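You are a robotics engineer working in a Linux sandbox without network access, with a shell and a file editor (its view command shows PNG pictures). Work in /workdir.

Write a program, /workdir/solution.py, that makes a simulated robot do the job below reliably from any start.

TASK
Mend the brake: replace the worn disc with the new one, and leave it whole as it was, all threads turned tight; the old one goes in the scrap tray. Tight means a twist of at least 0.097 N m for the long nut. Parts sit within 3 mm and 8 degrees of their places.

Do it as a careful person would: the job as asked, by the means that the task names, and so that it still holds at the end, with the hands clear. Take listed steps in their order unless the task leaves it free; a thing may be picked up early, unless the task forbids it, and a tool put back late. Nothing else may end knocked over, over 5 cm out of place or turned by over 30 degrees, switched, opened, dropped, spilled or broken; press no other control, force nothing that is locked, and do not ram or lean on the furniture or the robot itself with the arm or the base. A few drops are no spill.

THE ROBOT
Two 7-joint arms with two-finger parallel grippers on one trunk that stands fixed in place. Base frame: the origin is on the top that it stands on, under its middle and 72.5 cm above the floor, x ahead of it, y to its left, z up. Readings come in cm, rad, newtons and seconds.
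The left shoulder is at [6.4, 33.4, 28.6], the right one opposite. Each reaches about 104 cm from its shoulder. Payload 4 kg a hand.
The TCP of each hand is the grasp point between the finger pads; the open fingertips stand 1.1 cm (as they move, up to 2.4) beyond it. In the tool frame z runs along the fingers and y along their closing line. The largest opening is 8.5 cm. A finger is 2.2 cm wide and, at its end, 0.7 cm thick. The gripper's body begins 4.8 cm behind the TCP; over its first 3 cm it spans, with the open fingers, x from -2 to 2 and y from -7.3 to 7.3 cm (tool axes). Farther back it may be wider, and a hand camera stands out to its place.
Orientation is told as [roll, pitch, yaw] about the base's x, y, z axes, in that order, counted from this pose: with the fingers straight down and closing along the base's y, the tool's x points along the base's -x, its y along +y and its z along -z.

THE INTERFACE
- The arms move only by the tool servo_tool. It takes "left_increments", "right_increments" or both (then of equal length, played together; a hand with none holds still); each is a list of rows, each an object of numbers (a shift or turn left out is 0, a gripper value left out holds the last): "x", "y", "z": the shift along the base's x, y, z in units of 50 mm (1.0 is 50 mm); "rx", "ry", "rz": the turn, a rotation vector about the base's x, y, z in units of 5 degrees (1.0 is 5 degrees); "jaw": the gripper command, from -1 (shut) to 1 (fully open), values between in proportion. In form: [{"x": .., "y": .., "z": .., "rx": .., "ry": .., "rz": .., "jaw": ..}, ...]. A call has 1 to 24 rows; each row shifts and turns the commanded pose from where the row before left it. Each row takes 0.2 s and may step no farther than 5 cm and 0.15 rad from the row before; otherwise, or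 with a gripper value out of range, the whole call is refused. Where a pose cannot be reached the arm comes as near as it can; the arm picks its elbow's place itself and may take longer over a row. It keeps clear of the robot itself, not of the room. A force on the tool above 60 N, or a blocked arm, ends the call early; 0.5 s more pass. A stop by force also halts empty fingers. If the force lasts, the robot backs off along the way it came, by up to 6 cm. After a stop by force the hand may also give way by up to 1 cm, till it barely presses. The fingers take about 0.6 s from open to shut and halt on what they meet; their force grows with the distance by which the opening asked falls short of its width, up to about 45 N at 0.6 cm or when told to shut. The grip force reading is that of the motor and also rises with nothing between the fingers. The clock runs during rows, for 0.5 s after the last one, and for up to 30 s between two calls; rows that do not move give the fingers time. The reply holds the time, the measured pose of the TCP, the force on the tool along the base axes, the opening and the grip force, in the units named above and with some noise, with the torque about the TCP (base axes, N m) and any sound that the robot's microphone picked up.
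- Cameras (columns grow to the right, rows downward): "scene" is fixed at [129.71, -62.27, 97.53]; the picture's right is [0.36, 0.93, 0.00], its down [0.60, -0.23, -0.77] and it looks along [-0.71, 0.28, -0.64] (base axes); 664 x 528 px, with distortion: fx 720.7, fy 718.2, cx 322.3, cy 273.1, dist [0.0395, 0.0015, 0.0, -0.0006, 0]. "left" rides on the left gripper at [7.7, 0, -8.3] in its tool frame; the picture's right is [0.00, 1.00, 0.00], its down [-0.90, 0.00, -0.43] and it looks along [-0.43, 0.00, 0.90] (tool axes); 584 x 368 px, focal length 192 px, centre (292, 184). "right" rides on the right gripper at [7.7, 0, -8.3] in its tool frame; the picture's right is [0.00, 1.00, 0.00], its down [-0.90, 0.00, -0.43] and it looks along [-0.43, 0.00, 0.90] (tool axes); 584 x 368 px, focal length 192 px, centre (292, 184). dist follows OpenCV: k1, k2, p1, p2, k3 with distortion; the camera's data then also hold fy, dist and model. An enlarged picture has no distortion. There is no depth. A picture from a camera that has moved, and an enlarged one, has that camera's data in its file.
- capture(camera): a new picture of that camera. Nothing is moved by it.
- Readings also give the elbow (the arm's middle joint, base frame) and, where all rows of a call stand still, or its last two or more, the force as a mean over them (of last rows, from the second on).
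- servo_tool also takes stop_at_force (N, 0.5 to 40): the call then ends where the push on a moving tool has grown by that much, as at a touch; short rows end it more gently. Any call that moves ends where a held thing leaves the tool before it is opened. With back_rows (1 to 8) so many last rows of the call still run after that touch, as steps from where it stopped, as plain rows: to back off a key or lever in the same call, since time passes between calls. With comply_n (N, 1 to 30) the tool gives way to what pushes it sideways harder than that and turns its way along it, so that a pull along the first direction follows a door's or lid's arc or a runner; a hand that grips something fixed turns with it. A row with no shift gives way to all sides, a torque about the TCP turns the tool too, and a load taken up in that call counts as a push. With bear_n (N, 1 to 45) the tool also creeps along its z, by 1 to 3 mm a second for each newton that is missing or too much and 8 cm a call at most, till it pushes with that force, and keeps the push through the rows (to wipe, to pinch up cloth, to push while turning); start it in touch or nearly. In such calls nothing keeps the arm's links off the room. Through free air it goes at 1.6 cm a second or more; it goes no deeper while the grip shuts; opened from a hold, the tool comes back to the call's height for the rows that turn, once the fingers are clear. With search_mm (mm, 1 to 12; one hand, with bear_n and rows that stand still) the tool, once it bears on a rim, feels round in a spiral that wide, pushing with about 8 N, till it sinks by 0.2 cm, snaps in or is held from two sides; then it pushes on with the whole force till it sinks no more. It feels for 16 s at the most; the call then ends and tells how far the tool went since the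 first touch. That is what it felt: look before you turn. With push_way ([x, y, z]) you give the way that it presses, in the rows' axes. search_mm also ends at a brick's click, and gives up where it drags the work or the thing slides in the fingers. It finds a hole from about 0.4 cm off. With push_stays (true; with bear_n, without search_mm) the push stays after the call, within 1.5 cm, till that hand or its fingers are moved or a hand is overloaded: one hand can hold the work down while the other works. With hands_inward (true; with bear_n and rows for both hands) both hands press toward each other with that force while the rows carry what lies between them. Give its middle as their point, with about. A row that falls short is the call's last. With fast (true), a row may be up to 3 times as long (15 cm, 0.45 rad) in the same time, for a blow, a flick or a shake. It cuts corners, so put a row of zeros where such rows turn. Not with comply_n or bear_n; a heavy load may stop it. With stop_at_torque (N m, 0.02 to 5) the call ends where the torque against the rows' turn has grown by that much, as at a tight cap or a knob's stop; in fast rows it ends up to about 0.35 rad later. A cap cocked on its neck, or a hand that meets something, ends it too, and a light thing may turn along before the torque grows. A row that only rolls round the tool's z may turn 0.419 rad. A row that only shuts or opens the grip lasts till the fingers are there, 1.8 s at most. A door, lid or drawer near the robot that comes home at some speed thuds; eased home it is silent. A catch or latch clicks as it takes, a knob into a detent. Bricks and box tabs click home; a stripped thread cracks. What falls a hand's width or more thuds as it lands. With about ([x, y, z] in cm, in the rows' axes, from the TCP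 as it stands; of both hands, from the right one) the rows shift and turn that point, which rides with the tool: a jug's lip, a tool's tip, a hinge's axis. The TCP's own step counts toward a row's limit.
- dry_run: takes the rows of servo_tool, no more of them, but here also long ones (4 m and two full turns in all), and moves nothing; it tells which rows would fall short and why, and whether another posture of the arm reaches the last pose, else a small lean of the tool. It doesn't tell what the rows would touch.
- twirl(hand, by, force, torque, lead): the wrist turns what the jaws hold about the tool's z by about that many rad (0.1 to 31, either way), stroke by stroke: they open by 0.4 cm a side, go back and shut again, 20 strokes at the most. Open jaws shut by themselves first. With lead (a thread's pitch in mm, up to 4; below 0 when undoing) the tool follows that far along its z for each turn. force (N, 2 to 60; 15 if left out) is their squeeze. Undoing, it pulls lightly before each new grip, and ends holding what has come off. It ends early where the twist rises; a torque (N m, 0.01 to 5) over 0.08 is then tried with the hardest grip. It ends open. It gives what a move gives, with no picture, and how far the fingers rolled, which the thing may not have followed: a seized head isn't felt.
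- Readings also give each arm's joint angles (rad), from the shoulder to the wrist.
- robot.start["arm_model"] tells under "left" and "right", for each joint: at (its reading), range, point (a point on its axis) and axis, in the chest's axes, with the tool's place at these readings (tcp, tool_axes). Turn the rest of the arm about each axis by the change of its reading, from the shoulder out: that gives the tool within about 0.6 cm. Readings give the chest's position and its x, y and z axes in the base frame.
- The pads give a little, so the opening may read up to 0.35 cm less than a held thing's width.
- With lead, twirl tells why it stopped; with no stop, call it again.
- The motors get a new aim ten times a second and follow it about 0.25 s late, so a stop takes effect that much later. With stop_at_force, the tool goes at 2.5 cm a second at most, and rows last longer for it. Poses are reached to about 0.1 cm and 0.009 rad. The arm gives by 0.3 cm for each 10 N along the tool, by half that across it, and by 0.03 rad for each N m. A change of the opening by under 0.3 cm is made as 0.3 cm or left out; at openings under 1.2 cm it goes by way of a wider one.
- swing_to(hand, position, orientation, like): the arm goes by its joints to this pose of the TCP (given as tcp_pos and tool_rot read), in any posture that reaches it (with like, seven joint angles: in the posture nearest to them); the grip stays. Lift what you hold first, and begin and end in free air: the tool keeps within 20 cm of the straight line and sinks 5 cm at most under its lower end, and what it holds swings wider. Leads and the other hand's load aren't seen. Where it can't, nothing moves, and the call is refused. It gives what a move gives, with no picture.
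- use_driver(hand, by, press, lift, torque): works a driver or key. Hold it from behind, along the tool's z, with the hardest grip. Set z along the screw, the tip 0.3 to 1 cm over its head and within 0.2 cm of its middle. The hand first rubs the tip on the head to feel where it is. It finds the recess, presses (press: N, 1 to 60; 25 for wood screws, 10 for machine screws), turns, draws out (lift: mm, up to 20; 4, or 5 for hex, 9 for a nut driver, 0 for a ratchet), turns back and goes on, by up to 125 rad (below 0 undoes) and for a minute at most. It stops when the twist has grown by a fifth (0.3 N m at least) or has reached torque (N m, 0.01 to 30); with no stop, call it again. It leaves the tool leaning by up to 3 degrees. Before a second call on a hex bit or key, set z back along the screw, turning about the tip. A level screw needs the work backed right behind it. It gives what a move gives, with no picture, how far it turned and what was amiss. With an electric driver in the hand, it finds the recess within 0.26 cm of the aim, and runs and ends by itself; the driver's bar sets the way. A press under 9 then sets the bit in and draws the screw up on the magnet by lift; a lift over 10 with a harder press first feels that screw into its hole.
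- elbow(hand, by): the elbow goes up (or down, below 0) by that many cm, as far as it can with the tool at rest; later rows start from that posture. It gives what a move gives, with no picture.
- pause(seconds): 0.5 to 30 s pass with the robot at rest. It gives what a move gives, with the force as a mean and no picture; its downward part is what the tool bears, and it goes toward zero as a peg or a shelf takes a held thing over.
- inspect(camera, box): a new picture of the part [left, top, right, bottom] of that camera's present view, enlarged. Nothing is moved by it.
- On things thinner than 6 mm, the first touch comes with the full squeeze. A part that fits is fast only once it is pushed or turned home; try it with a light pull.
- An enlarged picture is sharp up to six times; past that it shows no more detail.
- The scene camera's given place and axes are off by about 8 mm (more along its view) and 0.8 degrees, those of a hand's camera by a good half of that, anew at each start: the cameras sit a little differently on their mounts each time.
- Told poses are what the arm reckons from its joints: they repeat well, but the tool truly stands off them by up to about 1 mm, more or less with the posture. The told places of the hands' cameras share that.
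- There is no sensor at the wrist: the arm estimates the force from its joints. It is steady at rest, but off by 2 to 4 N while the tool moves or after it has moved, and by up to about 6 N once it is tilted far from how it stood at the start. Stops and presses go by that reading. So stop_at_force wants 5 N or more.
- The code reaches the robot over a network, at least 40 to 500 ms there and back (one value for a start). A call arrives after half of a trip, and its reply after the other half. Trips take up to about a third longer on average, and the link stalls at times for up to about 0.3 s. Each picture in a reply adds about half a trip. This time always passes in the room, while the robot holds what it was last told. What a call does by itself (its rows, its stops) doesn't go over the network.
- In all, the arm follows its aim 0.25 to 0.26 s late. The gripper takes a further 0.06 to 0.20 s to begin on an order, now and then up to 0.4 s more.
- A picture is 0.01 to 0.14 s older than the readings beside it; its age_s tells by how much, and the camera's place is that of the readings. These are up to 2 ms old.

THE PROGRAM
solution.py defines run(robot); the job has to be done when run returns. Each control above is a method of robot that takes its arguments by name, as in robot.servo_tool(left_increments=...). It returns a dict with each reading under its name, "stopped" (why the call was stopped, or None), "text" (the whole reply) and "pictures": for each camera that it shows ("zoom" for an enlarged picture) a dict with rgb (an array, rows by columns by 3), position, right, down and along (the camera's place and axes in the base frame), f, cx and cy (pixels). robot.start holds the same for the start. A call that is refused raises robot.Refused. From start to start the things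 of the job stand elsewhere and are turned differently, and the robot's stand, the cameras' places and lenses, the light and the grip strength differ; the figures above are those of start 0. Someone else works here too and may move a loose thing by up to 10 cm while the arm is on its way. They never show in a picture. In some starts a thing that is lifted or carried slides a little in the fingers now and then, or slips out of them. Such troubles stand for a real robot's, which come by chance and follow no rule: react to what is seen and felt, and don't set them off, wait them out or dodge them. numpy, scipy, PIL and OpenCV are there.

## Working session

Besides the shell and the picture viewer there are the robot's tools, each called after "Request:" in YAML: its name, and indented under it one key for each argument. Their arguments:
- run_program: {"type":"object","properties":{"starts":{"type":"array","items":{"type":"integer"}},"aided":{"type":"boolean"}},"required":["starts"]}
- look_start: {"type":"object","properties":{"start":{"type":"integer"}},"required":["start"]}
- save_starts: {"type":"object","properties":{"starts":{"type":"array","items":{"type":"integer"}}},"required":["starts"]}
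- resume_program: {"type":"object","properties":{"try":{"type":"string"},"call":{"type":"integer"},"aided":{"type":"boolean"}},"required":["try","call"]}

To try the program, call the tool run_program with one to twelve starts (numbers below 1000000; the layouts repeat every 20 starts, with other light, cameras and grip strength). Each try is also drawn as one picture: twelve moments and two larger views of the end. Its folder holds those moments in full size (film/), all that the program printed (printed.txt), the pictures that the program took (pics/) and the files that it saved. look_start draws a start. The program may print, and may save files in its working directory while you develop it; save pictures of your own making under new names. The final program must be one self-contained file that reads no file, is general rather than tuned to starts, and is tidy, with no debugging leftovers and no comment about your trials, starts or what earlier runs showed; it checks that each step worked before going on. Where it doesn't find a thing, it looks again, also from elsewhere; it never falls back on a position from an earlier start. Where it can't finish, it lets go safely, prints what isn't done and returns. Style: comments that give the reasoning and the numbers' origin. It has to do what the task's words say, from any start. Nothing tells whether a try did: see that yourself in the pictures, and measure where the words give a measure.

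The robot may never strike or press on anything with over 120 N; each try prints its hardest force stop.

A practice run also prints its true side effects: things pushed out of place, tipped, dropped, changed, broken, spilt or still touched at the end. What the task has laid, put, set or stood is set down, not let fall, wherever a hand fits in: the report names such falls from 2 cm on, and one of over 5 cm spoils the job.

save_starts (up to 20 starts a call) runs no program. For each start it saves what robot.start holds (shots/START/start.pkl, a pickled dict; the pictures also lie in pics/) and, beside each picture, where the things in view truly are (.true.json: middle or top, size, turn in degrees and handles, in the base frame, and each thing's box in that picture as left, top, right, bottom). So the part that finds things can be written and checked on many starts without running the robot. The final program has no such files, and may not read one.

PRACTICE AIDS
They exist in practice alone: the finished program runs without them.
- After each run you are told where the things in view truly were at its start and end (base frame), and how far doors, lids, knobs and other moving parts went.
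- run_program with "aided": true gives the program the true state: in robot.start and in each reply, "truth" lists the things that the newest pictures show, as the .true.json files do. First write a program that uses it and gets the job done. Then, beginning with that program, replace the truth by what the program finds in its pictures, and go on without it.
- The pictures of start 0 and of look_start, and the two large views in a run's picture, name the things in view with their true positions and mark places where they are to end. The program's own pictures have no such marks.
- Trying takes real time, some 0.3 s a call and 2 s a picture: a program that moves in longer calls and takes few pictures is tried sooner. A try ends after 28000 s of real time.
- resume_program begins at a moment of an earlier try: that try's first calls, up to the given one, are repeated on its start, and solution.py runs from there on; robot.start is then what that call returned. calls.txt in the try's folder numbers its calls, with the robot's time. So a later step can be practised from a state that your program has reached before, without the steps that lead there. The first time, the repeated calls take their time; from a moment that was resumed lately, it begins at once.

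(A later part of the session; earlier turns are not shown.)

```bash
cd /workdir && cat src/c_vision.py src/d_arm.py
```

```text
# ---------------------------------------------------------------- seeing

class View:
    """One picture. mount is the camera's error (shift and turn in its own axes). hand and
    opening tell where the fingers stood, and screens lists shapes and their poses, so that
    edges behind these are left out."""

    def __init__(self, picture, mount=None, hand=None, opening=8.5):
        self.picture, self.rgb = picture, np.asarray(picture["rgb"])
        self.hand, self.opening, self.screens = hand, opening, []
        self.told = np.eye(4)
        self.told[:3] = np.c_[picture["right"], picture["down"], picture["along"],
                              picture["position"]]
        self.remount(np.zeros(6) if mount is None else mount)
        self.slopes = {}

    def remount(self, mount):
        self.frame = self.told @ nudge(mount)
        self.eye = place_of(self.frame)

    def project(self, points):
        """Pixel indices (column, row) of points; far outside for those behind the camera."""
        local = (np.asarray(points, float) - self.eye) @ self.frame[:3, :3]
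        plane = np.where(local[..., 2:] > 0.5,
                         local[..., :2] / np.maximum(local[..., 2:], 0.5), 9.0)
        picture = self.picture
        if "dist" in picture:
            # The tangential terms shift a point by under half a pixel and are left out.
            square = np.minimum((plane ** 2).sum(-1, keepdims=True), 1.0)
            plane = plane * (1 + picture["dist"][0] * square + picture["dist"][1] * square ** 2)
        return (plane * [picture["f"], picture.get("fy", picture["f"])]
                + [picture["cx"] - 0.5, picture["cy"] - 0.5])

    def ground(self, column, row, z):
        """The point at height z that a pixel shows (distortion left out)."""
        picture = self.picture
        ray = self.frame[:3, :3] @ [(column + 0.5 - picture["cx"]) / picture["f"],
                                    (row + 0.5 - picture["cy"]) / picture["f"], 1.0]
        return self.eye + ray * (z - self.eye[2]) / min(ray[2], -1e-3)

    def scale(self, point):
        """Pixels per cm at a point."""
        return self.picture["f"] / max(0.5, (point - self.eye) @ self.frame[:3, 2])

    def framed(self, pixels, margin=2):
        rows, columns = self.rgb.shape[:2]
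        return ((pixels >= margin) & (pixels <= [columns - 1 - margin, rows - 1 - margin])).all(-1)

    def sample(self, image, pixels):
        rows, columns = image.shape[:2]
        return image[np.clip(np.rint(pixels[..., 1]), 0, rows - 1).astype(int),
                     np.clip(np.rint(pixels[..., 0]), 0, columns - 1).astype(int)]

    def slope(self, blur):
        """Colour gradients along columns and rows, and their noise level. The square root
        of the brightness evens out edges in shade and in glare."""
        if blur not in self.slopes:
            image = cv2.GaussianBlur(np.sqrt(self.rgb.astype(np.float32)), (0, 0), blur)
            down, across = np.gradient(image, axis=(0, 1))
            noise = np.percentile(np.sqrt((across ** 2 + down ** 2).sum(2))[::3, ::3], 35)
            self.slopes[blur] = across, down, max(float(noise), 0.02 / blur)
        return self.slopes[blur]

    def behind_fingers(self, points):
        """Whether the line of sight to each point passes a finger or the gripper's body."""
        if self.hand is None:
            return np.zeros(np.shape(points)[:-1], bool)
        into_hand = np.linalg.inv(self.hand)
        local, eye = carried(into_hand, points), carried(into_hand, self.eye)
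        hidden = np.zeros(local.shape[:-1], bool)
        tip = finger_reach(self.opening)
        # The fingers are 2.2 cm wide; test where the ray crosses planes through them.
        for x in np.linspace(-1.2, 1.2, 5):
            share = (x - eye[0]) / np.maximum(local[..., 0] - eye[0], 1e-6)
            crossing = eye + share[..., None] * (local - eye)
            side, above_tip = abs(crossing[..., 1]) - self.opening / 2, crossing[..., 2] + tip
            finger = (above_tip > -0.1) & (side > -0.08) & (side < 1.2 + 0.6 * above_tip)
            body = (above_tip > 3.7) & (abs(crossing[..., 1]) < 7.5)
            hidden |= (share < 1) & (finger | body)
        return hidden

    def behind(self, points, shape, where):
        """Whether the line of sight to each point passes through a shape's body."""
        into_shape = np.linalg.inv(where)
        local = carried(into_shape, points)
        rays = carried(into_shape, self.eye) - local
        climb = np.where(abs(rays[..., 2:]) > 1e-6, rays[..., 2:], 1e-6)
        hidden = np.zeros(local.shape[:-1], bool)
        to_axis = -(local * rays)[..., :2].sum(-1) / ((rays[..., :2] ** 2).sum(-1) + 1e-9)
        for radius, bottom, top in shape.body:
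            # The body is shrunk a little, so that it doesn't hide its own edges.
            ends = ([bottom + 0.05, top - 0.05] - local[..., 2:]) / climb
            first, last = np.maximum(ends.min(-1), 0), np.minimum(ends.max(-1), 1)
            nearest = local + np.clip(to_axis, first, last)[..., None] * rays
            hidden |= (first < last) & (np.linalg.norm(nearest[..., :2], axis=-1) < radius - 0.05)
        return hidden

    def outline(self, shape, where):
        """A shape's edge points in the picture: pixels, normals, and which are in sight."""
        points = carried(where, shape.points)
        pixels = self.project(points)
        along = self.project(points + 0.01 * shape.tangents @ where[:3, :3].T) - pixels
        normals = along[:, ::-1] * [1, -1] / (np.linalg.norm(along, axis=1)[:, None] + 1e-9)
        in_sight = self.framed(pixels) & ~self.behind_fingers(points)
        for screen in [(shape, where)] + self.screens:
            in_sight &= ~self.behind(points, *screen)
        return pixels, normals, in_sight

    def snap(self, shape, where, reach):
        """Look for each edge point's edge up to reach (cm) to either side of it.
        Gives the pixels found, the normals, which were found and which are in sight."""
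        pixels, normals, in_sight = self.outline(shape, where)
        span = max(2.0, reach * self.scale(carried(where, shape.points.mean(0))))
        steps = np.linspace(-span, span, 41)
        probes = (pixels[:, None] + steps[:, None] * normals[:, None]).astype(np.float32)
        across, down, noise = self.slope(1.0)
        across, down = (cv2.remap(image, probes[..., 0], probes[..., 1], cv2.INTER_LINEAR)
                        for image in (across, down))
        strength = np.linalg.norm(across * normals[:, None, :1] + down * normals[:, None, 1:],
                                  axis=2)
        whole = np.sqrt((across ** 2 + down ** 2).sum(2))
        # An edge counts if it is a peak, well above the grain, and runs the expected way.
        peak = np.zeros(strength.shape, bool)
        peak[:, 1:-1] = (strength[:, 1:-1] >= strength[:, :-2]) & (strength[:, 1:-1] > strength[:, 2:])
        peak &= (strength > 2.5 * noise) & (strength > 0.87 * whole)
        best = (peak * np.sqrt(strength) * np.exp(-(steps / span) ** 2)).argmax(1)
        index = np.arange(len(pixels))
        return probes[index, best], normals, peak[index, best] & in_sight, in_sight

    def tint(self, colour):
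        """Mask of the red, green or yellow (brass, brake lining) pixels. Ratios are taken
        against the picture's greyer half, which cancels the camera's colour cast."""
        logs = np.log(cv2.GaussianBlur(self.rgb.astype(np.float32), (0, 0), 0.8) + 12)
        warm, cold = logs[..., 0] - logs[..., 1], logs[..., 2] - logs[..., 1]
        vivid = abs(warm) + abs(cold)
        grey = vivid <= np.median(vivid)
        warm, cold = warm - np.median(warm[grey]), cold - np.median(cold[grey])
        if colour == "red":
            return (warm > 0.35) & (cold > -0.4 * warm)
        if colour == "green":
            return (warm < -0.13) & (cold < -0.02)
        return (cold < -0.25) & (warm > -0.08) & (warm < -1.1 * cold)


def search(view, shape, guess, span, turn=0.0, count=1, axes=None, swivel=False):
    """The likeliest poses of a shape within span (cm) of a guess, best first. Poses are
    scored by how well the picture's edges run along the shape's. The shifts lie in the level
    plane, or along the two given axes. The shape turns by up to turn about its own axis; with
    swivel it turns about the vertical instead, so that it leans in any direction."""
    axes = np.eye(3)[:2] if axes is None else axes
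    scale = view.scale(carried(guess, shape.points.mean(0)))
    step = max(span / 32, 1.5 / scale, 0.12 if swivel and shape.radius > 1 else 0.03)
    across, down, noise = view.slope(round(max(0.8, 0.6 * step * scale), 1))
    xx, yy, xy = (across ** 2).sum(2), (down ** 2).sum(2), (across * down).sum(2)
    field = np.dstack([xx - yy, 2 * xy]) / (xx + yy + (4 * noise) ** 2)[..., None]
    field[[0, -1]], field[:, [0, -1]] = 0, 0
    line = np.arange(-round(span / step), round(span / step) + 1) * step
    shifts = line[:, None, None] * axes[0] + line[None, :, None] * axes[1]
    if swivel:
        middle, steps = shape.middle(guess), int(12 + 36 * np.sin(lean_of(guess)))
        guesses = [pose(middle, 2 * np.pi * k / steps) @ shifted(guess, -middle) for k in range(steps)]
    else:
        turn = min(turn, shape.period / 2)
        steps = 1 + 2 * int(np.ceil(turn / max(step / shape.radius, 0.04)))
        guesses = [turned(guess, angle) for angle in np.linspace(-turn, turn, steps)]
    scores = []
    for where in guesses:
        _, normals, in_sight = view.outline(shape, where)
        if in_sight.sum() < 0.3 * len(in_sight) or span > shape.radius:
            in_sight = ~view.behind(carried(where, shape.points), shape, where)
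        doubled = np.c_[normals[:, 0] ** 2 - normals[:, 1] ** 2, 2 * normals.prod(1)][in_sight]
        pixels = view.project(carried(where, shape.points[in_sight]) + shifts[:, :, None])
        scores.append((view.sample(field, pixels) * doubled).sum(-1).mean(-1))
    best_guess, score = np.argmax(scores, axis=0), np.max(scores, axis=0)
    window = 1 + 2 * max(1, int(0.3 * shape.radius / step))
    peaks = np.argwhere(score == ndimage.maximum_filter(score, window))
    peaks = sorted(map(tuple, peaks), key=lambda cell: -score[cell])[:count]
    return [shifted(guesses[best_guess[cell]], shifts[cell]) for cell in peaks]


def solve(misses, start, sigma):
    """Robust Gauss-Newton on misses (pixels). sigma is each unknown's prior spread around
    zero; an unknown with a spread of 0 stays as it is."""
    values, free = np.array(start, float), np.flatnonzero(sigma)
    sigma = np.asarray(sigma, float)[free]
    for width in (4.0, 2.0, 1.0, 1.0):
        miss = misses(values)
        slopes = np.array([(misses(values + 1e-4 * np.eye(len(values))[k]) - miss) / 1e-4
                           for k in free])
        weighted = slopes / (1 + (miss / width) ** 2)
        values[free] -= np.linalg.solve(weighted @ slopes.T + np.diag(sigma ** -2.0),
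                                        weighted @ miss + values[free] / sigma ** 2)
    return values


def edge_misses(view, shape, where, match):
    pixels, normals, found, _ = match
    return ((view.project(carried(where, shape.points)) - pixels) * normals).sum(1)[found]


def agreement(view, shape, where):
    """The share of a shape's visible edges that the picture shows within 0.04 cm or 1 px."""
    match = view.snap(shape, where, 0.08)
    near = max(1.0, 0.04 * view.scale(carried(where, shape.points.mean(0))))
    hits = (abs(edge_misses(view, shape, where, match)) < near).sum()
    return hits / max(match[3].sum(), 0.4 * len(shape.points))


# Agreements: true sightings mostly reach 0.7 to 1, chance ones stay under 0.5.
SEEN, SURE = 0.55, 0.7
# The spreads of a fit's shifts and turns.
LEVEL = (1, 1, 0, 0, 0, 0.3)            # a part at a known height: it shifts and turns
UPRIGHT = (1, 1, 1, 0, 0, 0.3)          # its height is unknown too
ANYHOW = (1, 1, 1, 0.2, 0.2, 0.3)       # it may also lean


def fit(views, shape, guess, sigma, reach=0.15, anchor=None):
    """Refine a pose on the edges in one or more views; gives it and its agreement. sigma
    is the spread of the shifts and turns in the anchor's frame, by default a level one."""
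    anchor = pose(carried(guess, shape.points.mean(0))) if anchor is None else anchor
    shows_turn = shape.period > 0 or abs(anchor[:3, 2] @ guess[:3, 2]) < 0.9
    sigma = np.array(sigma, float) * [1, 1, 1, 1, 1, shows_turn]
    back = np.linalg.inv(anchor) @ guess
    six = np.zeros(6)
    for share in (1.0, 0.7, 0.5, 0.35):
        matches = [view.snap(shape, anchor @ nudge(six) @ back, max(0.04, reach * share))
                   for view in views]
        six = solve(lambda values: np.concatenate(
            [edge_misses(view, shape, anchor @ nudge(values) @ back, match)
             for view, match in zip(views, matches)]), six, sigma)
    where = anchor @ nudge(six) @ back
    return where, float(np.mean([agreement(view, shape, where) for view in views]))


def likeliest(results):
    """Of (pose, agreement) pairs, the one that agrees best."""
    return max(results, key=lambda result: result[1], default=(None, 0.0))


def locate(view, shape, guess, span, turn=np.pi, sigma=LEVEL, count=3, heights=(0.0,), swivel=False):
    """Search and refine, starting from each of the heights (cm) over the guess. Gives the
    best pose and its agreement."""
    starts = [start for height in heights
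              for start in search(view, shape, shifted(guess, UP * height), span, turn, count,
                                  swivel=swivel)]
    return likeliest(fit([view], shape, start, sigma, max(0.1, span / 20)) for start in starts)


def on_sightline(view, point, z):
    """The point at height z that a view shows in the same place as a given point."""
    return view.eye + (point - view.eye) * (z - view.eye[2]) / min(point[2] - view.eye[2], -1e-3)


def locate_resting(view, part, point, span, floor=0.0):
    """A part that rests in any of its lies on a level floor, near a line of sight."""
    def attempt(lie):
        rest = shifted(part.shape.resting(lie.lean), UP * floor)
        foot = on_sightline(view, point, part.shape.middle(rest)[2]) * [1, 1, 0]
        return locate(view, lie.shape, shifted(rest, foot), span, count=2, swivel=lie.lean == QUARTER)

    return likeliest(map(attempt, part.lies))


def locate_askew(view, part, point, span, floor):
    """A part that leans on something, its lowest point about at a floor."""
    def attempt(lean):
        shape, rest = part.lie_at(lean).shape, shifted(part.shape.resting(lean), UP * floor)
        foot = on_sightline(view, point, shape.middle(rest)[2]) * [1, 1, 0]
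        start, = search(view, shape, shifted(rest, foot), span, swivel=True)
        start, _ = fit([view], shape, start, ANYHOW, 0.4)
        return locate(view, shape, start, 0.2, sigma=ANYHOW, count=1)

    return likeliest(map(attempt, (0.2, 0.5, np.pi - 0.35)))


def triangulate(views, points):
< truncated lines 277-278 >
...view, point in zip(views, points)]
    across = [np.eye(3) - np.outer(ray, ray) for ray in rays]
    return np.linalg.solve(sum(across), sum(plane @ view.eye for plane, view in zip(across, views)))


def colour_spots(view, part):
    """Where patches of a thing's colour and of about its size lie, taken as on the bench."""
    mask = cv2.morphologyEx(view.tint(part.colour).astype(np.uint8), cv2.MORPH_CLOSE, np.ones((3, 3)))
    spots = []
    for contour in cv2.findContours(mask, cv2.RETR_EXTERNAL, cv2.CHAIN_APPROX_SIMPLE)[0]:
        rim = np.array([view.ground(*pixel, part.shape.height / 2)[:2] for pixel in contour[:, 0]])
        middle, radius = cv2.minEnclosingCircle(rim.astype(np.float32))
        if 0.5 * part.shape.radius < radius < 1.6 * part.shape.radius + 1.5:
            spots.append(np.array([*middle, part.shape.height / 2]))
    return spots


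def spot(thing, views):
    """The pose of a coloured thing that stands on the bench in one of the views, or None."""
    results = []
    for view in views:
        for point in colour_spots(view, thing):
            where, _ = locate(view, thing.shape, pose(point * [1, 1, 0]),
                              0.8 + 0.2 * thing.shape.radius, count=2)
            if thing.shape is TRAY:     # it may be cut off in one view, and then fits two ways
                where, _ = fit(views, TRAY, where, LEVEL, 0.3)
            results.append((where, agreement(view, thing.shape, where)))
    where, score = likeliest(results)
    return where if score > SEEN else None


def hood_candidates(views):
    """Places where a green cylinder of the motor's size would explain the pictures, best
    first. Pictures of the motor on the leaflet and green lockers fit one view at most."""
    xs, ys = np.meshgrid(np.arange(0.0, 95), np.arange(-70.0, 71), indexing="ij")
    feet = np.dstack([xs, ys, 0 * xs])
    body = np.array([heading(k * SIXTH) * 5.0 + UP * z for k in range(6) for z in (11, 15.5)])
    total = np.zeros(xs.shape)
    for view in views:
        green = cv2.blur(view.tint("green").astype(np.float32), (3, 3))

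        def share(points):
            pixels = view.project(points)
            return (view.sample(green, pixels) * view.framed(pixels)).mean(-1)

        away = (feet - view.eye) * [1, 1, 0]
        away /= np.linalg.norm(away, axis=2, keepdims=True) + 1e-6
        aside = np.cross(away, UP)
        around = [share(np.stack([feet + way * r + UP * 16.5 for r in (8.5, 10)], axis=2))
                  for way in (aside, -aside, away)]
        total += np.maximum(share(feet[:, :, None] + body) - 0.5 * np.sum(around, axis=0), 0)
    total = ndimage.gaussian_filter(total, 1.0)
    peaks = np.argwhere((total == ndimage.maximum_filter(total, 13)) & (total > 0.25))
    return [feet[cell] for cell in sorted(map(tuple, peaks), key=lambda cell: -total[cell])]


def calibrate(views, sightings):
    """The camera's mounting error and the hood's true place, from the hood as each view
    alone shows it. Turning the wrist between the views tells the two apart."""
    matches = [view.snap(HOOD, where, 0.06) for view, where in zip(views, sightings)]
    middle = np.mean([place_of(where) for where in sightings], axis=0) * [1, 1, 0]

    def hood(values):
        return pose(middle + [*values[6:], HOOD_SEAT])

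    def misses(values):
        for view in views:
            view.remount(values[:6])
        return np.concatenate([edge_misses(view, HOOD, hood(values), match)
                               for view, match in zip(views, matches)])

    # Spreads from the robot's data: some 0.5 cm (more along the view) and 0.5 degrees.
    # They are scaled down fivefold since neighbouring edge points do not err independently.
    sigma = np.array([0.5, 0.5, 1.0, 0.009, 0.009, 0.009, 5, 5]) / 5
    values = np.zeros(8)
    for reach in (0.12, 0.07, 0.05):
        values = solve(misses, solve(lambda v: misses(v) / 5, values, sigma * 5), sigma)
        misses(values)
        matches = [view.snap(HOOD, hood(values), reach) for view in views]
    return values[:6], hood(values), min(agreement(view, HOOD, hood(values)) for view in views)


# ---------------------------------------------------------------- the arms

UPPER_ARM, FOREARM, WRIST_TO_TCP = 42.08, 31.44, 30.95      # from the robot's arm_model
# The hand camera in the hand's frame (see pose): columns are right, down, along, place.
CAMERA = np.array([[0, 0.902, 0.431, -7.7], [1, 0, 0, 0], [0, 0.431, -0.902, 8.3], [0, 0, 0, 1]])
HIGH = 38.0             # TCP height for overviews and swings: 10 cm over the leaflet
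TOUCH = 6.0             # N; the force reading drifts by up to 4 N in motion


def jaw_row(opening):
    return {"jaw": float(np.clip(2 * opening / MAX_OPENING - 1, -1, 1))}


def step_row(start, end):
    """The servo row from one pose to the next, in its units of 5 cm and 5 degrees."""
    turn = Rotation.from_matrix(end[:3, :3] @ start[:3, :3].T).as_rotvec(degrees=True)
    values = np.r_[end[:3, 3] - start[:3, 3], turn] / 5
    return dict(zip(("x", "y", "z", "rx", "ry", "rz"), map(float, values)))


class Arm:
    """One arm. aim is the pose it was last told, from which the next rows count."""

    def __init__(self, robot, side):
        self.robot, self.side = robot, side
        model = robot.start["arm_model"][side]
        # The shoulder lies on the first joint's axis, at the second joint's height.
        self.shoulder = (np.array([*model["point"][0][:2], model["point"][1][2]])
                         + robot.start["chest position"])
        self.sign = np.sign(model["axis"][0][2])        # the arms' odd joints are mirrored
        self.mount = np.zeros(6)
        # The held part, the lie that it was taken from, and its pose in the hand's frame.
        self.holding = self.lie = self.grasp = None
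        self.picture_size = robot.start["pictures"][side]["rgb"].shape[1::-1]
        self.focal = robot.start["pictures"][side]["f"]
        self.reply = robot.start
        self.aim = self.pose

    def read(self, name):
        return self.reply[f"{self.side}_{name}"]

    @property
    def pose(self):
        return pose(self.read("tcp_pos"), *self.read("tool_rot")[::-1])

    @property
    def z(self):
        return self.read("tcp_pos")[2]

    # Postures

    def bearing(self, point):
        return float(np.arctan2(point[1] - self.shoulder[1], point[0] - self.shoulder[0]))

    def easy_yaw(self, point):
        """The hand's yaw over a point at which the last joint is in the middle of its range."""
        return self.bearing(point) + np.pi

    def postures(self, hands):
        """Joint angles for a hand pose, or a stack of them, with the elbow straight up; and
        whether each pose is in reach with 0.1 rad or more left to every joint's stop."""
        out = place_of(hands) + WRIST_TO_TCP * hands[..., :3, 2] - self.shoulder
        bend = np.arccos(np.clip(((out ** 2).sum(-1) - UPPER_ARM ** 2 - FOREARM ** 2)
                                 / (2 * UPPER_ARM * FOREARM), -1, 1))
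        swing = np.arctan2(out[..., 1], out[..., 0])
        lift = (np.arctan2(np.hypot(out[..., 0], out[..., 1]), out[..., 2])
                - np.arctan2(FOREARM * np.sin(bend), UPPER_ARM + FOREARM * np.cos(bend)))
        forearm = Rotation.from_euler("ZY", np.stack([swing, lift + bend], -1).reshape(-1, 2))
        # With all joints at 0 the hand points straight up, its frame rolled by half a turn.
        rest = (forearm.inv().as_matrix().reshape(*swing.shape, 3, 3) @ hands[..., :3, :3]
                * [1, -1, -1])
        twist = np.arctan2(rest[..., 1, 2], rest[..., 0, 2])
        nod = np.arccos(np.clip(rest[..., 2, 2], -1, 1))
        spin = np.arctan2(rest[..., 2, 1], -rest[..., 2, 0])
        # The arm is also kept off the stretched elbow and wrist, where it moves badly.
        in_reach = ((bend > 0.45) & (bend < 2.4) & (abs(swing) < 2.2) & (abs(twist) < 1.2)
                    & (nod > 0.15) & (nod < 1.92) & (abs(spin) < 2.5))
        return np.stack([swing * self.sign, lift, 0 * lift, bend, -twist * self.sign, nod,
                         -spin * self.sign], -1), in_reach

    # Moving

    def call(self, control, **arguments):
        try:
            self.reply = getattr(self.robot, control)(**arguments)
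        except self.robot.Refused as refusal:
            self.aim = self.pose
            raise Trouble(f"the robot refused a move: {refusal}") from refusal
        # The pads give, so the opening may read up to 0.35 cm under a held part's width.
        if self.holding and ("left the tool" in (self.reply["stopped"] or "")
                             or self.read("opening") < 0.8 * self.lie.width - 0.35):
            part = self.release()
            part.lose()
            raise Trouble(f"the {part.name} slipped out of the fingers")
        return self.reply

    def release(self):
        """Note that the held part is on its own from here on."""
        part, self.holding = self.holding, None
        part.pose, self.aim = self.pose @ self.grasp, self.pose
        return part

    def play(self, rows, **options):
        """Run rows, 24 to a call. Gives why they ended early, or None."""
        for first in range(0, len(rows), 24):
            reply = self.call("servo_tool", **{f"{self.side}_increments": rows[first:first + 24]},
                              **options)
            if reply["stopped"] or "out of reach" in reply["text"]:
                self.aim = self.pose
                return reply["stopped"] or "out of reach"
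        return None

    def path(self, goal, step):
        """Poses on the way to a goal. Distance and bearing from the shoulder change evenly,
        and so does the last joint's angle: the way then never crosses the unreachable zone
        at the shoulder or that joint's end stop. It starts and ends gently."""
        def coordinates(hand, spin_near):
            place = place_of(hand)
            roll, pitch, yaw = Rotation.from_matrix(hand[:3, :3]).as_euler("xyz")
            spin = spin_near + wrap(yaw - self.easy_yaw(place) - spin_near)
            return np.array([flat(place - self.shoulder), self.bearing(place), place[2],
                             spin, pitch, roll])

        def hand_at(values):
            place = self.shoulder * [1, 1, 0] + heading(values[1]) * values[0] + UP * values[2]
            return pose(place, values[3] + values[1] + np.pi, values[4], values[5])

        # Twirling may leave the hand more than half a turn from its easy yaw.
        start = coordinates(self.aim, self.read("joint angles")[6] * self.sign)
        end = coordinates(goal, 0.0 if apart(self.aim, goal)[1] > 0.1 else start[3])
        change = abs(end - start)
        length = np.linalg.norm([change[0], change[1] * max(start[0], end[0]), change[2]])
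        turn = np.linalg.norm([change[1] + change[3], change[4], change[5]])
        count = int(np.ceil(max(length / step, turn / 0.135, 0.1)))     # 0.15 rad a row at most
        speeds = np.r_[0.4, np.ones(count), 0.4] if count > 2 else np.ones(count)
        return [hand_at(start + share * (end - start))
                for share in np.cumsum(speeds) / speeds.sum()]

    def trace(self, poses, opening=None, **options):
        rows = [step_row(start, end) for start, end in zip([self.aim] + poses, poses)]
        if opening is not None:
            rows[0].update(jaw_row(opening))
        self.aim = poses[-1]
        return self.play(rows, **options)

    def go(self, goal, step=3.0, opening=None, exact=False):
        """Move through free air, and check that the hand got there."""
        for attempt in range(3):
            why = self.trace(self.path(goal, step), opening)
            distance, angle = apart(goal, self.pose)
            # Poses are reached to 0.1 cm and 0.009 rad; more is an offset left in the aim.
            if distance < (0.1 if exact else 0.2) and angle < (0.01 if exact else 0.02):
                return
            self.aim = self.pose
            if np.linalg.norm(self.read("ft_force")) > 2 * TOUCH:
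                raise Trouble(f"the {self.side} hand is held up")
        if distance > 0.3 or angle > 0.03:
            raise Trouble(f"the {self.side} hand stopped {distance:.1f} cm short: {why}")

    def rise(self, z, step=3.0):
        """Go straight up to a height, or as far as the arm reaches."""
        if self.aim[2, 3] < z:
            self.trace(self.path(at_height(self.aim, z), step))

    def swing(self, goal):
        """Go to a pose high in free air by the joints, ending with the elbow straight up.
        Servo rows keep whatever posture the arm has, which may run into a joint's stop."""
        joints, in_reach = self.postures(goal)
        if not in_reach:
            return False
        try:
            self.call("swing_to", hand=self.side, position=place_of(goal).tolist(),
                      orientation=Rotation.from_matrix(goal[:3, :3]).as_euler("xyz").tolist(),
                      like=joints.tolist())
        except Trouble:
            return False
        self.aim = self.pose
        return apart(goal, self.pose)[0] < 1.0

    def stand_by(self, bearing):
        """Wait high up at a bearing from the shoulder, with the elbow over the hand."""
        goal = pose(self.shoulder * [1, 1, 0] + heading(bearing) * 40 + UP * (HIGH + 8), bearing + np.pi)
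        self.rise(HIGH)
        if not self.swing(goal):
            self.go(goal)

    def jaw(self, opening):
        self.play([jaw_row(opening)])
        return self.read("opening")

    def lower(self, goal, force=TOUCH, step=0.25):
        """Go on toward a goal until something is touched; tells whether it was. A stop
        counts only if a second try gets no farther, since the force reading drifts."""
        for attempt in range(5):
            before = place_of(self.pose)
            if not self.trace(self.path(goal, step), stop_at_force=force):
                return False
            if attempt and np.linalg.norm(place_of(self.pose) - before) < 0.12:
                break
        return True

    # Looking

    def look(self, point=None, half=None):
        """The hand camera's whole view, or the part that shows half (cm) around a point."""
        if point is None:
            picture = self.robot.capture(camera=self.side)["pictures"][self.side]
        else:
            local = carried(np.linalg.inv(self.pose @ CAMERA @ nudge(self.mount)), point)
            size, depth = np.array(self.picture_size), max(local[2], 1.0)
            # Enlarging by more than six times adds no detail.
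            halves = size / 2 * np.clip(2 * self.focal * half / depth / size[1], 1 / 6, 1)
            middle = np.clip(size / 2 + self.focal * local[:2] / depth, halves, size - halves)
            box = np.rint(np.r_[middle - halves, middle + halves]).astype(int).tolist()
            picture = self.robot.inspect(camera=self.side, box=box)["pictures"]["zoom"]
        return View(picture, self.mount, self.pose, self.read("opening"))
```

```bash
cd /workdir && cat src/e_bench.py
```

```text
# ---------------------------------------------------------------- the bench

CELL = 0.25             # cm; about one pixel of a hand camera 46 cm above the bench
MAP_HALF = 60.0
TALL = 27.0             # the height taken for what isn't known: that of the leaflet
HOVER = 5.0             # cm short of its goal at which the hand looks and aims
MARGIN = 2.5            # cm kept clear on the way; the arm cuts corners by about 1 cm
STEEP = 1.1             # rad; a hand that leans more has its wrist too near the bench


def hand_spheres(opening):
    """The hand and wrist as spheres (x, y, z, radius) in the hand's frame."""
    half, tip = opening / 2, -finger_reach(opening)
    side = [(0.6, half + 0.3, tip + 0.5, 0.5), (-0.6, half + 0.3, tip + 0.5, 0.5),
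            (0, half + 0.2, tip + 2.0, 1.1), (0, half + 0.6, tip + 3.8, 1.2),
            (0, half + 1.8, 3.8, 1.7), (0, 5.0, 6.5, 2.1), (-5.5, 2.2, 16.5, 3.0)]
    middle = [(0, 0, 8.5, 3.8), (0, 0, 13, 5.5), (0, 0, 19, 4.8), (0, 0, 25, 4.8),
              (0, 0, 31, 5.5), (-7.9, 0, 8.5, 2.6)]
    return np.array(side + [(x, -y, z, r) for x, y, z, r in side] + middle)


def squaring(hold):
    """The turn about a part's own axis after which the fingers close along its x and the
    hand is on its y side. However the part then leans (see Shape.resting), they close level."""
    angle = np.arctan2(hold[1, 1], hold[0, 1])
    return pose((0, 0, 0), np.pi * (heading(angle + QUARTER) @ hold[:3, 2] < -1e-6) - angle)


def squared(holds):
    """The distinct holds that remain after squaring, and which of them each hold becomes."""
    holds = np.array([squaring(hold) @ hold for hold in holds])
    _, first, which = np.unique(holds.round(4) + 0.0, axis=0, return_index=True, return_inverse=True)
    return holds[first], which.ravel()


class Goals:
    """Poses to which a part may be brought, their merits, and how far the hand may lean
    there. With free, the part may also be turned about its own axis."""

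    def __init__(self, poses, merits=0.0, free=False, lean=STEEP):
        self.poses = np.reshape(poses, (-1, 4, 4))
        self.merits = np.ravel(merits) + np.zeros(len(self.poses))
        self.free, self.lean = free, lean


class Bench:
    """The bench round the motor: where its top is bare, and what stands on it."""

    def __init__(self, plate, views, things, shoulders):
        self.plate, self.motor, self.things = plate, place_of(plate), things
        self.studs = []
        # The terminal box is taken to be on each side of the motor that isn't seen to be free.
        self.box_sides = [side for side in (turned(plate, k * QUARTER) for k in range(4))
                          if not any(self.lacks_box(view, side) for view in views)]
        self.refused = []               # hand poses that the arm has failed to reach
        # The robot's own stand: the arms' feet, and the post with its bracket.
        self.stand = [(pose(shoulder * [1, 1, 0]), 0, 0, 8.0, 60) for shoulder in shoulders]
        self.stand += [(np.eye(4), 0, 0, 2.5, 100)]
        xs, ys = np.meshgrid(*[np.arange(-MAP_HALF, MAP_HALF, CELL)] * 2, indexing="ij")
        self.points = self.motor + np.dstack([xs, ys, 0 * xs])
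        plans = [self.plan_view(view) for view in views]
        on_top = self.front_edge(plans)
        distance = np.hypot(xs, ys)
        bare = np.any([self.bare(*plan, on_top, distance) for plan in plans], axis=0)
        # Known things are kept as solids, and may move. In a picture they reach out beyond
        # their feet by up to 0.7 times their height.
        bare |= distance < PLATE.radius + 2
        for thing in things:
            if thing.pose is not None and not thing.mounted:
                bare |= (np.linalg.norm(self.points - place_of(thing.pose), axis=2)
                         < thing.shape.radius + 0.7 * thing.shape.height + 1.5)
        # Specks under 2 cm wide are stains and shadows' edges. Gaps under 9 cm between the
        # rest are plain parts of one thing, such as the paper between the leaflet's pictures.
        unknown = ndimage.distance_transform_edt(on_top & ~bare) * CELL > 1.0
        unknown = ndimage.distance_transform_edt(~unknown) * CELL < 1.0 + 4.5
        unknown = ndimage.distance_transform_edt(unknown) * CELL > 4.5
        unknown[[0, -1]] = unknown[:, [0, -1]] = True
        areas, _ = ndimage.label(~unknown & on_top)
        unknown = areas != np.bincount(areas[areas > 0]).argmax()      # islands don't count
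        self.to_unknown = ndimage.distance_transform_edt(~(unknown & on_top)) * CELL
        self.to_edge = (ndimage.distance_transform_edt(on_top) * CELL if not on_top.all()
                        else self.to_unknown)

    def cell(self, points):
        index = np.rint((np.asarray(points)[..., :2] - self.motor[:2] + MAP_HALF) / CELL)
        return tuple(np.moveaxis(np.clip(index, 0, len(self.points) - 1).astype(int), -1, 0))

    # The map

    def plan_view(self, view):
        """A picture laid out on the bench's plane: its colour slopes, and what it covers."""
        pixels = view.project(self.points).astype(np.float32)
        image = cv2.remap(view.rgb.astype(np.float32), pixels[..., 0], pixels[..., 1],
                          cv2.INTER_LINEAR, borderMode=cv2.BORDER_REPLICATE)
        logs = cv2.GaussianBlur(np.log(image + 20), (0, 0), 1.0)
        # The top is mottled in brightness but not in hue, so hue weighs three times as much.
        grey = logs.mean(2, keepdims=True)
        slopes = np.stack(np.gradient(grey + 3 * (logs - grey), axis=(0, 1)), axis=-1)
        return slopes, view.framed(pixels) & ~view.behind_fingers(self.points)

    def lacks_box(self, view, side):
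        points = carried(side, [(8.6, y, 7.0) for y in (-1.5, 0, 1.5)])
        pixels = view.project(points)
        return (view.framed(pixels) & ~view.sample(view.tint("green"), pixels) & ~view.behind_fingers(points)
                & ~view.behind(points, HOOD, at_height(side, HOOD_SEAT))).all()

    def front_edge(self, plans):
        """The cells on the bench's side of its front edge. That is the one straight line
        near the motor that runs through the whole picture; the leaflet's foot is short."""
        distances, along = np.arange(PLATE.radius, 40, CELL), np.arange(-45.0, 45, 2)
        grains = [np.median(np.linalg.norm(slopes, axis=(2, 3))[seen]) for slopes, seen in plans]
        best, on_top = 0.5, np.ones(self.points.shape[:2], bool)
        for angle in np.radians(np.arange(360)):
            out = heading(angle)
            cells = self.cell(self.motor + distances[:, None, None] * out
                              + along[:, None] * np.cross(UP, out))
            hits = looks = 0
            for (slopes, seen), grain in zip(plans, grains):
                strength = np.linalg.norm(slopes[cells] @ out[:2], axis=-1) / grain
                hits += (seen[cells] * strength ** 2 / (strength ** 2 + 4)).sum(1)
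                looks += seen[cells].sum(1)
            score = hits / np.maximum(looks, len(along))
            if score.max() > best:
                best, on_top = score.max(), (self.points - self.motor) @ out < distances[score.argmax()]
        return on_top

    @staticmethod
    def bare(slopes, seen, on_top, distance):
        """The plain areas of one view that reach up to the motor's plate."""
        strength = np.linalg.norm(slopes, axis=(2, 3))
        plain = seen & on_top & (strength < 3.0 * np.median(strength[seen & on_top]))
        cores = ndimage.binary_erosion(plain, np.ones((7, 7)))      # shuts gaps in outlines
        labels, _ = ndimage.label(cores)
        ring = labels[(distance > PLATE.radius + 2) & (distance < PLATE.radius + 5)]
        cores &= (np.bincount(ring, minlength=labels.max() + 1) > 0.05 * len(ring))[labels]
        return ndimage.binary_dilation(cores, np.ones((7, 7)))

    # Clearance

    def solids(self, skip=None):
        """All that is known to stand about, as upright rounded boxes from the bench up:
        (pose, half length, half width, corner radius, top)."""
        solids = [(self.plate, 8.5, 8.5, 0, 0.6), (self.plate, 0, 0, 6.6, DISC_SEAT),
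                  (self.plate, 0, 0, 0.6, STUD_TOP),        # the shaft
                  (np.eye(4), 7.5, 2.5, 2.5, 16)]           # the bracket on the robot's post
        solids += [(side @ pose((7, 0, 0)), 2.5, 3.3, 0, 7.8) for side in self.box_sides]
        solids += [(self.plate @ pose((x, y, 0)), 0, 0, 0.7, 1.3)       # the plate's bolts
                   for x in (-7, 7) for y in (-7, 7)]
        solids += [(pose(stud), 0, 0, 0.45, STUD_TOP) for stud in self.studs]
        for thing in self.things:
            if thing is skip or thing.pose is None:
                continue
            if thing.shape is TRAY:
                x, y = TRAY_HALVES
                solids += [(thing.pose, x, y, 0, TRAY_FLOOR)]
                solids += [(thing.pose @ pose((side * x, 0, 0)), 0, y, 0.3, 3.5) for side in (1, -1)]
                solids += [(thing.pose @ pose((0, side * y, 0)), x, 0, 0.3, 3.5) for side in (1, -1)]
                continue
            axis = thing.pose[:3, 2]
            sin, cos = flat(axis), abs(axis[2])
            for index, (radius, bottom, top) in enumerate(thing.shape.body):
                radius = radius if index else thing.shape.radius        # the lugs count too
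                middle, half = carried(thing.pose, UP * (bottom + top) / 2), (top - bottom) / 2
                solids += [(pose(middle, np.arctan2(axis[1], axis[0])), half * sin,
                            radius * (1 - cos), radius * cos, middle[2] + half * cos + radius * sin)]
        return solids

    @staticmethod
    def distance(points, solids):
        """From each point to the nearest solid; below zero inside one."""
        nearest = np.full(points.shape[:-1], np.inf)
        for where, half_x, half_y, radius, top in solids:
            x, y = points[..., 0] - where[0, 3], points[..., 1] - where[1, 3]
            cos, sin = np.cos(yaw_of(where)), np.sin(yaw_of(where))
            x, y = abs(cos * x + sin * y) - half_x, abs(cos * y - sin * x) - half_y
            aside = (np.hypot(np.maximum(x, 0), np.maximum(y, 0)) + np.minimum(np.maximum(x, y), 0)
                     - radius)
            above = points[..., 2] - top
            nearest = np.minimum(nearest, np.hypot(np.maximum(aside, 0), np.maximum(above, 0))
                                 + np.minimum(np.maximum(aside, above), 0))
        return nearest

    def gap(self, points, solids):
        """The level distance from points to the nearest solid, however low that is."""
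        return self.distance(points - UP * 100, solids)

    def room(self, hands, spheres, solids, floor=0.0):
        """The least clearance of spheres that ride with each of a stack of hand poses."""
        points = carried(hands, spheres[:, :3])
        # The unknown is taken as upright walls, which errs by 2 cm or more on the safe side.
        unknown = np.maximum(self.to_unknown[self.cell(points)] + 2, points[..., 2] - TALL)
        nearest = np.min([self.distance(points, solids), unknown, points[..., 2] - floor], axis=0)
        return (nearest - spheres[:, 3]).min(-1)

    def ease(self, arm, hands, part, lie, most_lean=STEEP):
        """How well each of a stack of hand poses suits for taking or leaving a part: clear of
        all else, nearly upright, with the wrist near mid range. Minus infinity where it won't do."""
        joints, usable = arm.postures(hands)
        usable &= arm.postures(hands @ pose(UP * HOVER))[1] & (lean_of(hands) < most_lean)
        usable &= abs(hands[..., 2, 1]) < 0.6
        for refused in self.refused:
            usable &= ((np.linalg.norm(place_of(hands - refused)[..., :2], axis=-1) > 4)
                       | (np.linalg.norm((hands - refused)[..., :3, :3], axis=(-2, -1)) > 0.7))
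        hands, joints, spheres = hands[usable], joints[usable], hand_spheres(lie.wide)
        solids = self.solids(skip=part) + self.stand
        # The fingers pass close to things by design; the rest of the hand wants more room.
        fingers = spheres[:, 2] < 3
        finger_room, body_room = (self.room(hands, spheres[some], solids) for some in (fingers, ~fingers))
        lean, bend = lean_of(hands), joints[:, 3]
        score = np.full(usable.shape, -np.inf)
        score[usable] = np.where(
            (finger_room > -0.5) & (body_room > -0.5),
            2 * np.minimum(finger_room, 0.5) + np.minimum(body_room, 3.0)
            - 2.5 * lean - 2 * lean ** 2 - 10 * abs(hands[:, 2, 1])
            - 0.15 * joints[:, 6] ** 2 - 0.5 * joints[:, 4] ** 2
            - 3 * np.maximum(bend - 2.2, 0) - 2 * np.maximum(0.7 - bend, 0), -np.inf)
        return score

    # Plans

    def worth(self, arm, part, lie, holds, goals):
        """The merit of each goal (rows) for a part in each of some holds (columns)."""
        holds, which = squared(holds) if goals.free else (holds, np.arange(len(holds)))
        ease = self.ease(arm, goals.poses[:, None] @ holds, part, lie, goals.lean)
        return (ease + goals.merits[:, None])[:, which]

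    def best_hold(self, arm, part, goals):
        """The best hold on a part as it lies that also serves at a goal; None if there is none."""
        holds = part.lie.holds
        score = self.ease(arm, part.pose @ holds, part, part.lie)
        holds, score = holds[np.isfinite(score)], score[np.isfinite(score)]
        if not len(holds) or not len(goals.poses):
            return None
        score += self.worth(arm, part, part.lie, holds, goals).max(0)
        return holds[score.argmax()] if np.isfinite(score.max()) else None

    def best_goal(self, arm, goals):
        """The pose to which the held part is best brought; None if no goal can be reached."""
        hold = np.linalg.inv(arm.grasp)
        score = self.worth(arm, arm.holding, arm.lie, hold[None], goals)[:, 0]
        if not np.isfinite(score).any():
            return None
        return goals.poses[score.argmax()] @ (squaring(hold) if goals.free else np.eye(4))

    def sites(self, arm, spots, part, radius):
        """How well spots on the bench suit a part: with room round it, away from the edge and
        the robot's stand, and in the ring (29 to 67 cm out) that an upright hand reaches."""
        out = (spots - arm.shoulder)[:, :2]
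        reach = np.linalg.norm(out, axis=1) + 1e-6
        # On its way out to the spot the arm should pass the post by 10 cm.
        share = np.clip(-out @ arm.shoulder[:2] / reach ** 2, 0, 1)
        past_post = np.linalg.norm(arm.shoulder[:2] + share[:, None] * out, axis=1)
        gap = np.minimum(self.gap(spots, self.solids(skip=part) + self.stand),
                         self.to_unknown[self.cell(spots)] - 2) - radius
        brink = self.to_edge[self.cell(spots)] - radius
        # Gaps count up to what the open hand needs.
        score = (np.minimum(gap, 3.0) + 0.15 * np.minimum(gap, 5.0)
                 + 0.4 * np.minimum(brink, 5.0) + 0.12 * np.minimum(brink, 15.0)
                 - 0.08 * np.linalg.norm(spots - self.motor, axis=1)
                 - 0.3 * np.maximum(abs(reach - 48) - 19, 0) - 1.5 * np.maximum(10 - past_post, 0)
                 - 0.3 * np.maximum(13 - self.gap(spots, self.stand), 0))
        # A wide part stands safely with a quarter of its radius over the edge.
        return np.where((gap > 0.7) & (brink > -0.25 * radius) & (abs(reach - 50) < 30), score, -np.inf)

    def places(self, arm, part, lean, avoid=()):
        """Goals on the bare bench for a part at a lean, from which it can be taken again."""
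        spots = self.points[::4, ::4].reshape(-1, 3)
        spots = spots[np.linalg.norm(spots - self.motor, axis=1) < 48]
        radius = part.shape.radius if lean == 0 else np.hypot(part.shape.radius, part.shape.height / 2)
        score = self.sites(arm, spots, part, radius)
        for spot in avoid:
            score[np.linalg.norm((spots - spot)[:, :2], axis=1) < 2 * radius + 1] = -np.inf
        # The magnet comes off last and needs much room: leave it a good place.
        magnet, = (thing for thing in self.things if thing.shape is MAGNET)
        if part is not magnet and (magnet.mounted or magnet.seat is None):
            later = self.sites(arm, spots, part, MAGNET.radius)
            top = np.argsort(-later)[:400]
            left = np.linalg.norm(spots[:, None] - spots[top], axis=2) > radius + MAGNET.radius + 1.5
            score += np.maximum(np.where(left, later[top], -np.inf).max(1), -20)
        chosen, merits = [], []
        while len(chosen) < 14 and np.isfinite(score.max()):
            chosen.append(spots[score.argmax()])
            merits.append(score.max())
            score[np.linalg.norm(spots - chosen[-1], axis=1) < 3.5] = -np.inf
        rest, lie = part.shape.resting(lean), part.lie_at(lean if lean >= QUARTER else 0.0)
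        poses = np.reshape([pose(spot, yaw) @ rest for spot in chosen for yaw in ALL_ROUND[::2]],
                           (-1, 12, 4, 4))
        if lie.lean:
            again = self.ease(arm, poses[:, :, None] @ squared(lie.holds)[0], part, lie).max(2)
        else:       # upright, it can be taken from any side
            holds = np.reshape([pose(spot) for spot in chosen], (-1, 1, 4, 4)) @ lie.holds
            again = self.ease(arm, holds, part, lie, part.seat_lean).max(1)[:, None] + np.zeros(12)
        return Goals(poses, np.array(merits)[:, None] + again, free=True)

    def safe_heights(self, arm, poses):
        """For each hand pose, the least height from which on hand and load clear everything."""
        spheres = hand_spheres(arm.read("opening"))
        if arm.holding:
            shape = arm.holding.shape
            ends = [circle(share * shape.radius, z, count)[:, :3] for z in (0, shape.height)
                    for share, count in ((1, 16), (0.6, 8), (0, 1))]
            hull = carried(arm.grasp, np.vstack(ends))
            # A part that slides swings by up to 18 degrees; MARGIN covers half of that.
            spheres = np.vstack([spheres, np.c_[hull, np.full(len(hull), 0.16 * shape.height)]])
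        lifts = np.arange(0, 36, 0.5)
        lifted = np.stack([shifted(poses, UP * lift) for lift in lifts], axis=1)
        # The raised floor leaves room for a nut or disc that has been moved into the way.
        blocked = self.room(lifted, spheres, self.solids(skip=arm.holding), floor=1.5) < MARGIN
        return poses[:, 2, 3] + (blocked * (lifts + 0.5)).max(1)

    def route(self, arm, goal, step):
        """Poses that lead to a goal as low as is safe, so that what slips falls least."""
        poses = np.array([arm.aim] + arm.path(goal, step))
        heights = self.safe_heights(arm, poses)
        # Keep each height for the neighbouring poses too, and climb one step a row at most.
        index = np.arange(len(poses))
        heights = (heights - step * np.maximum(abs(index[:, None] - index) - 1, 0)).max(1)

        def upright(hand, start, end):
            count = int(np.ceil(abs(end - start) / step))
            return [at_height(hand, z) for z in np.linspace(start, end, count + 1)[1:]]

        return (upright(arm.aim, arm.aim[2, 3], heights[0])
                + [at_height(hand, z) for hand, z in zip(poses[1:], heights[1:])]
                + upright(goal, heights[-1], goal[2, 3]))
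```

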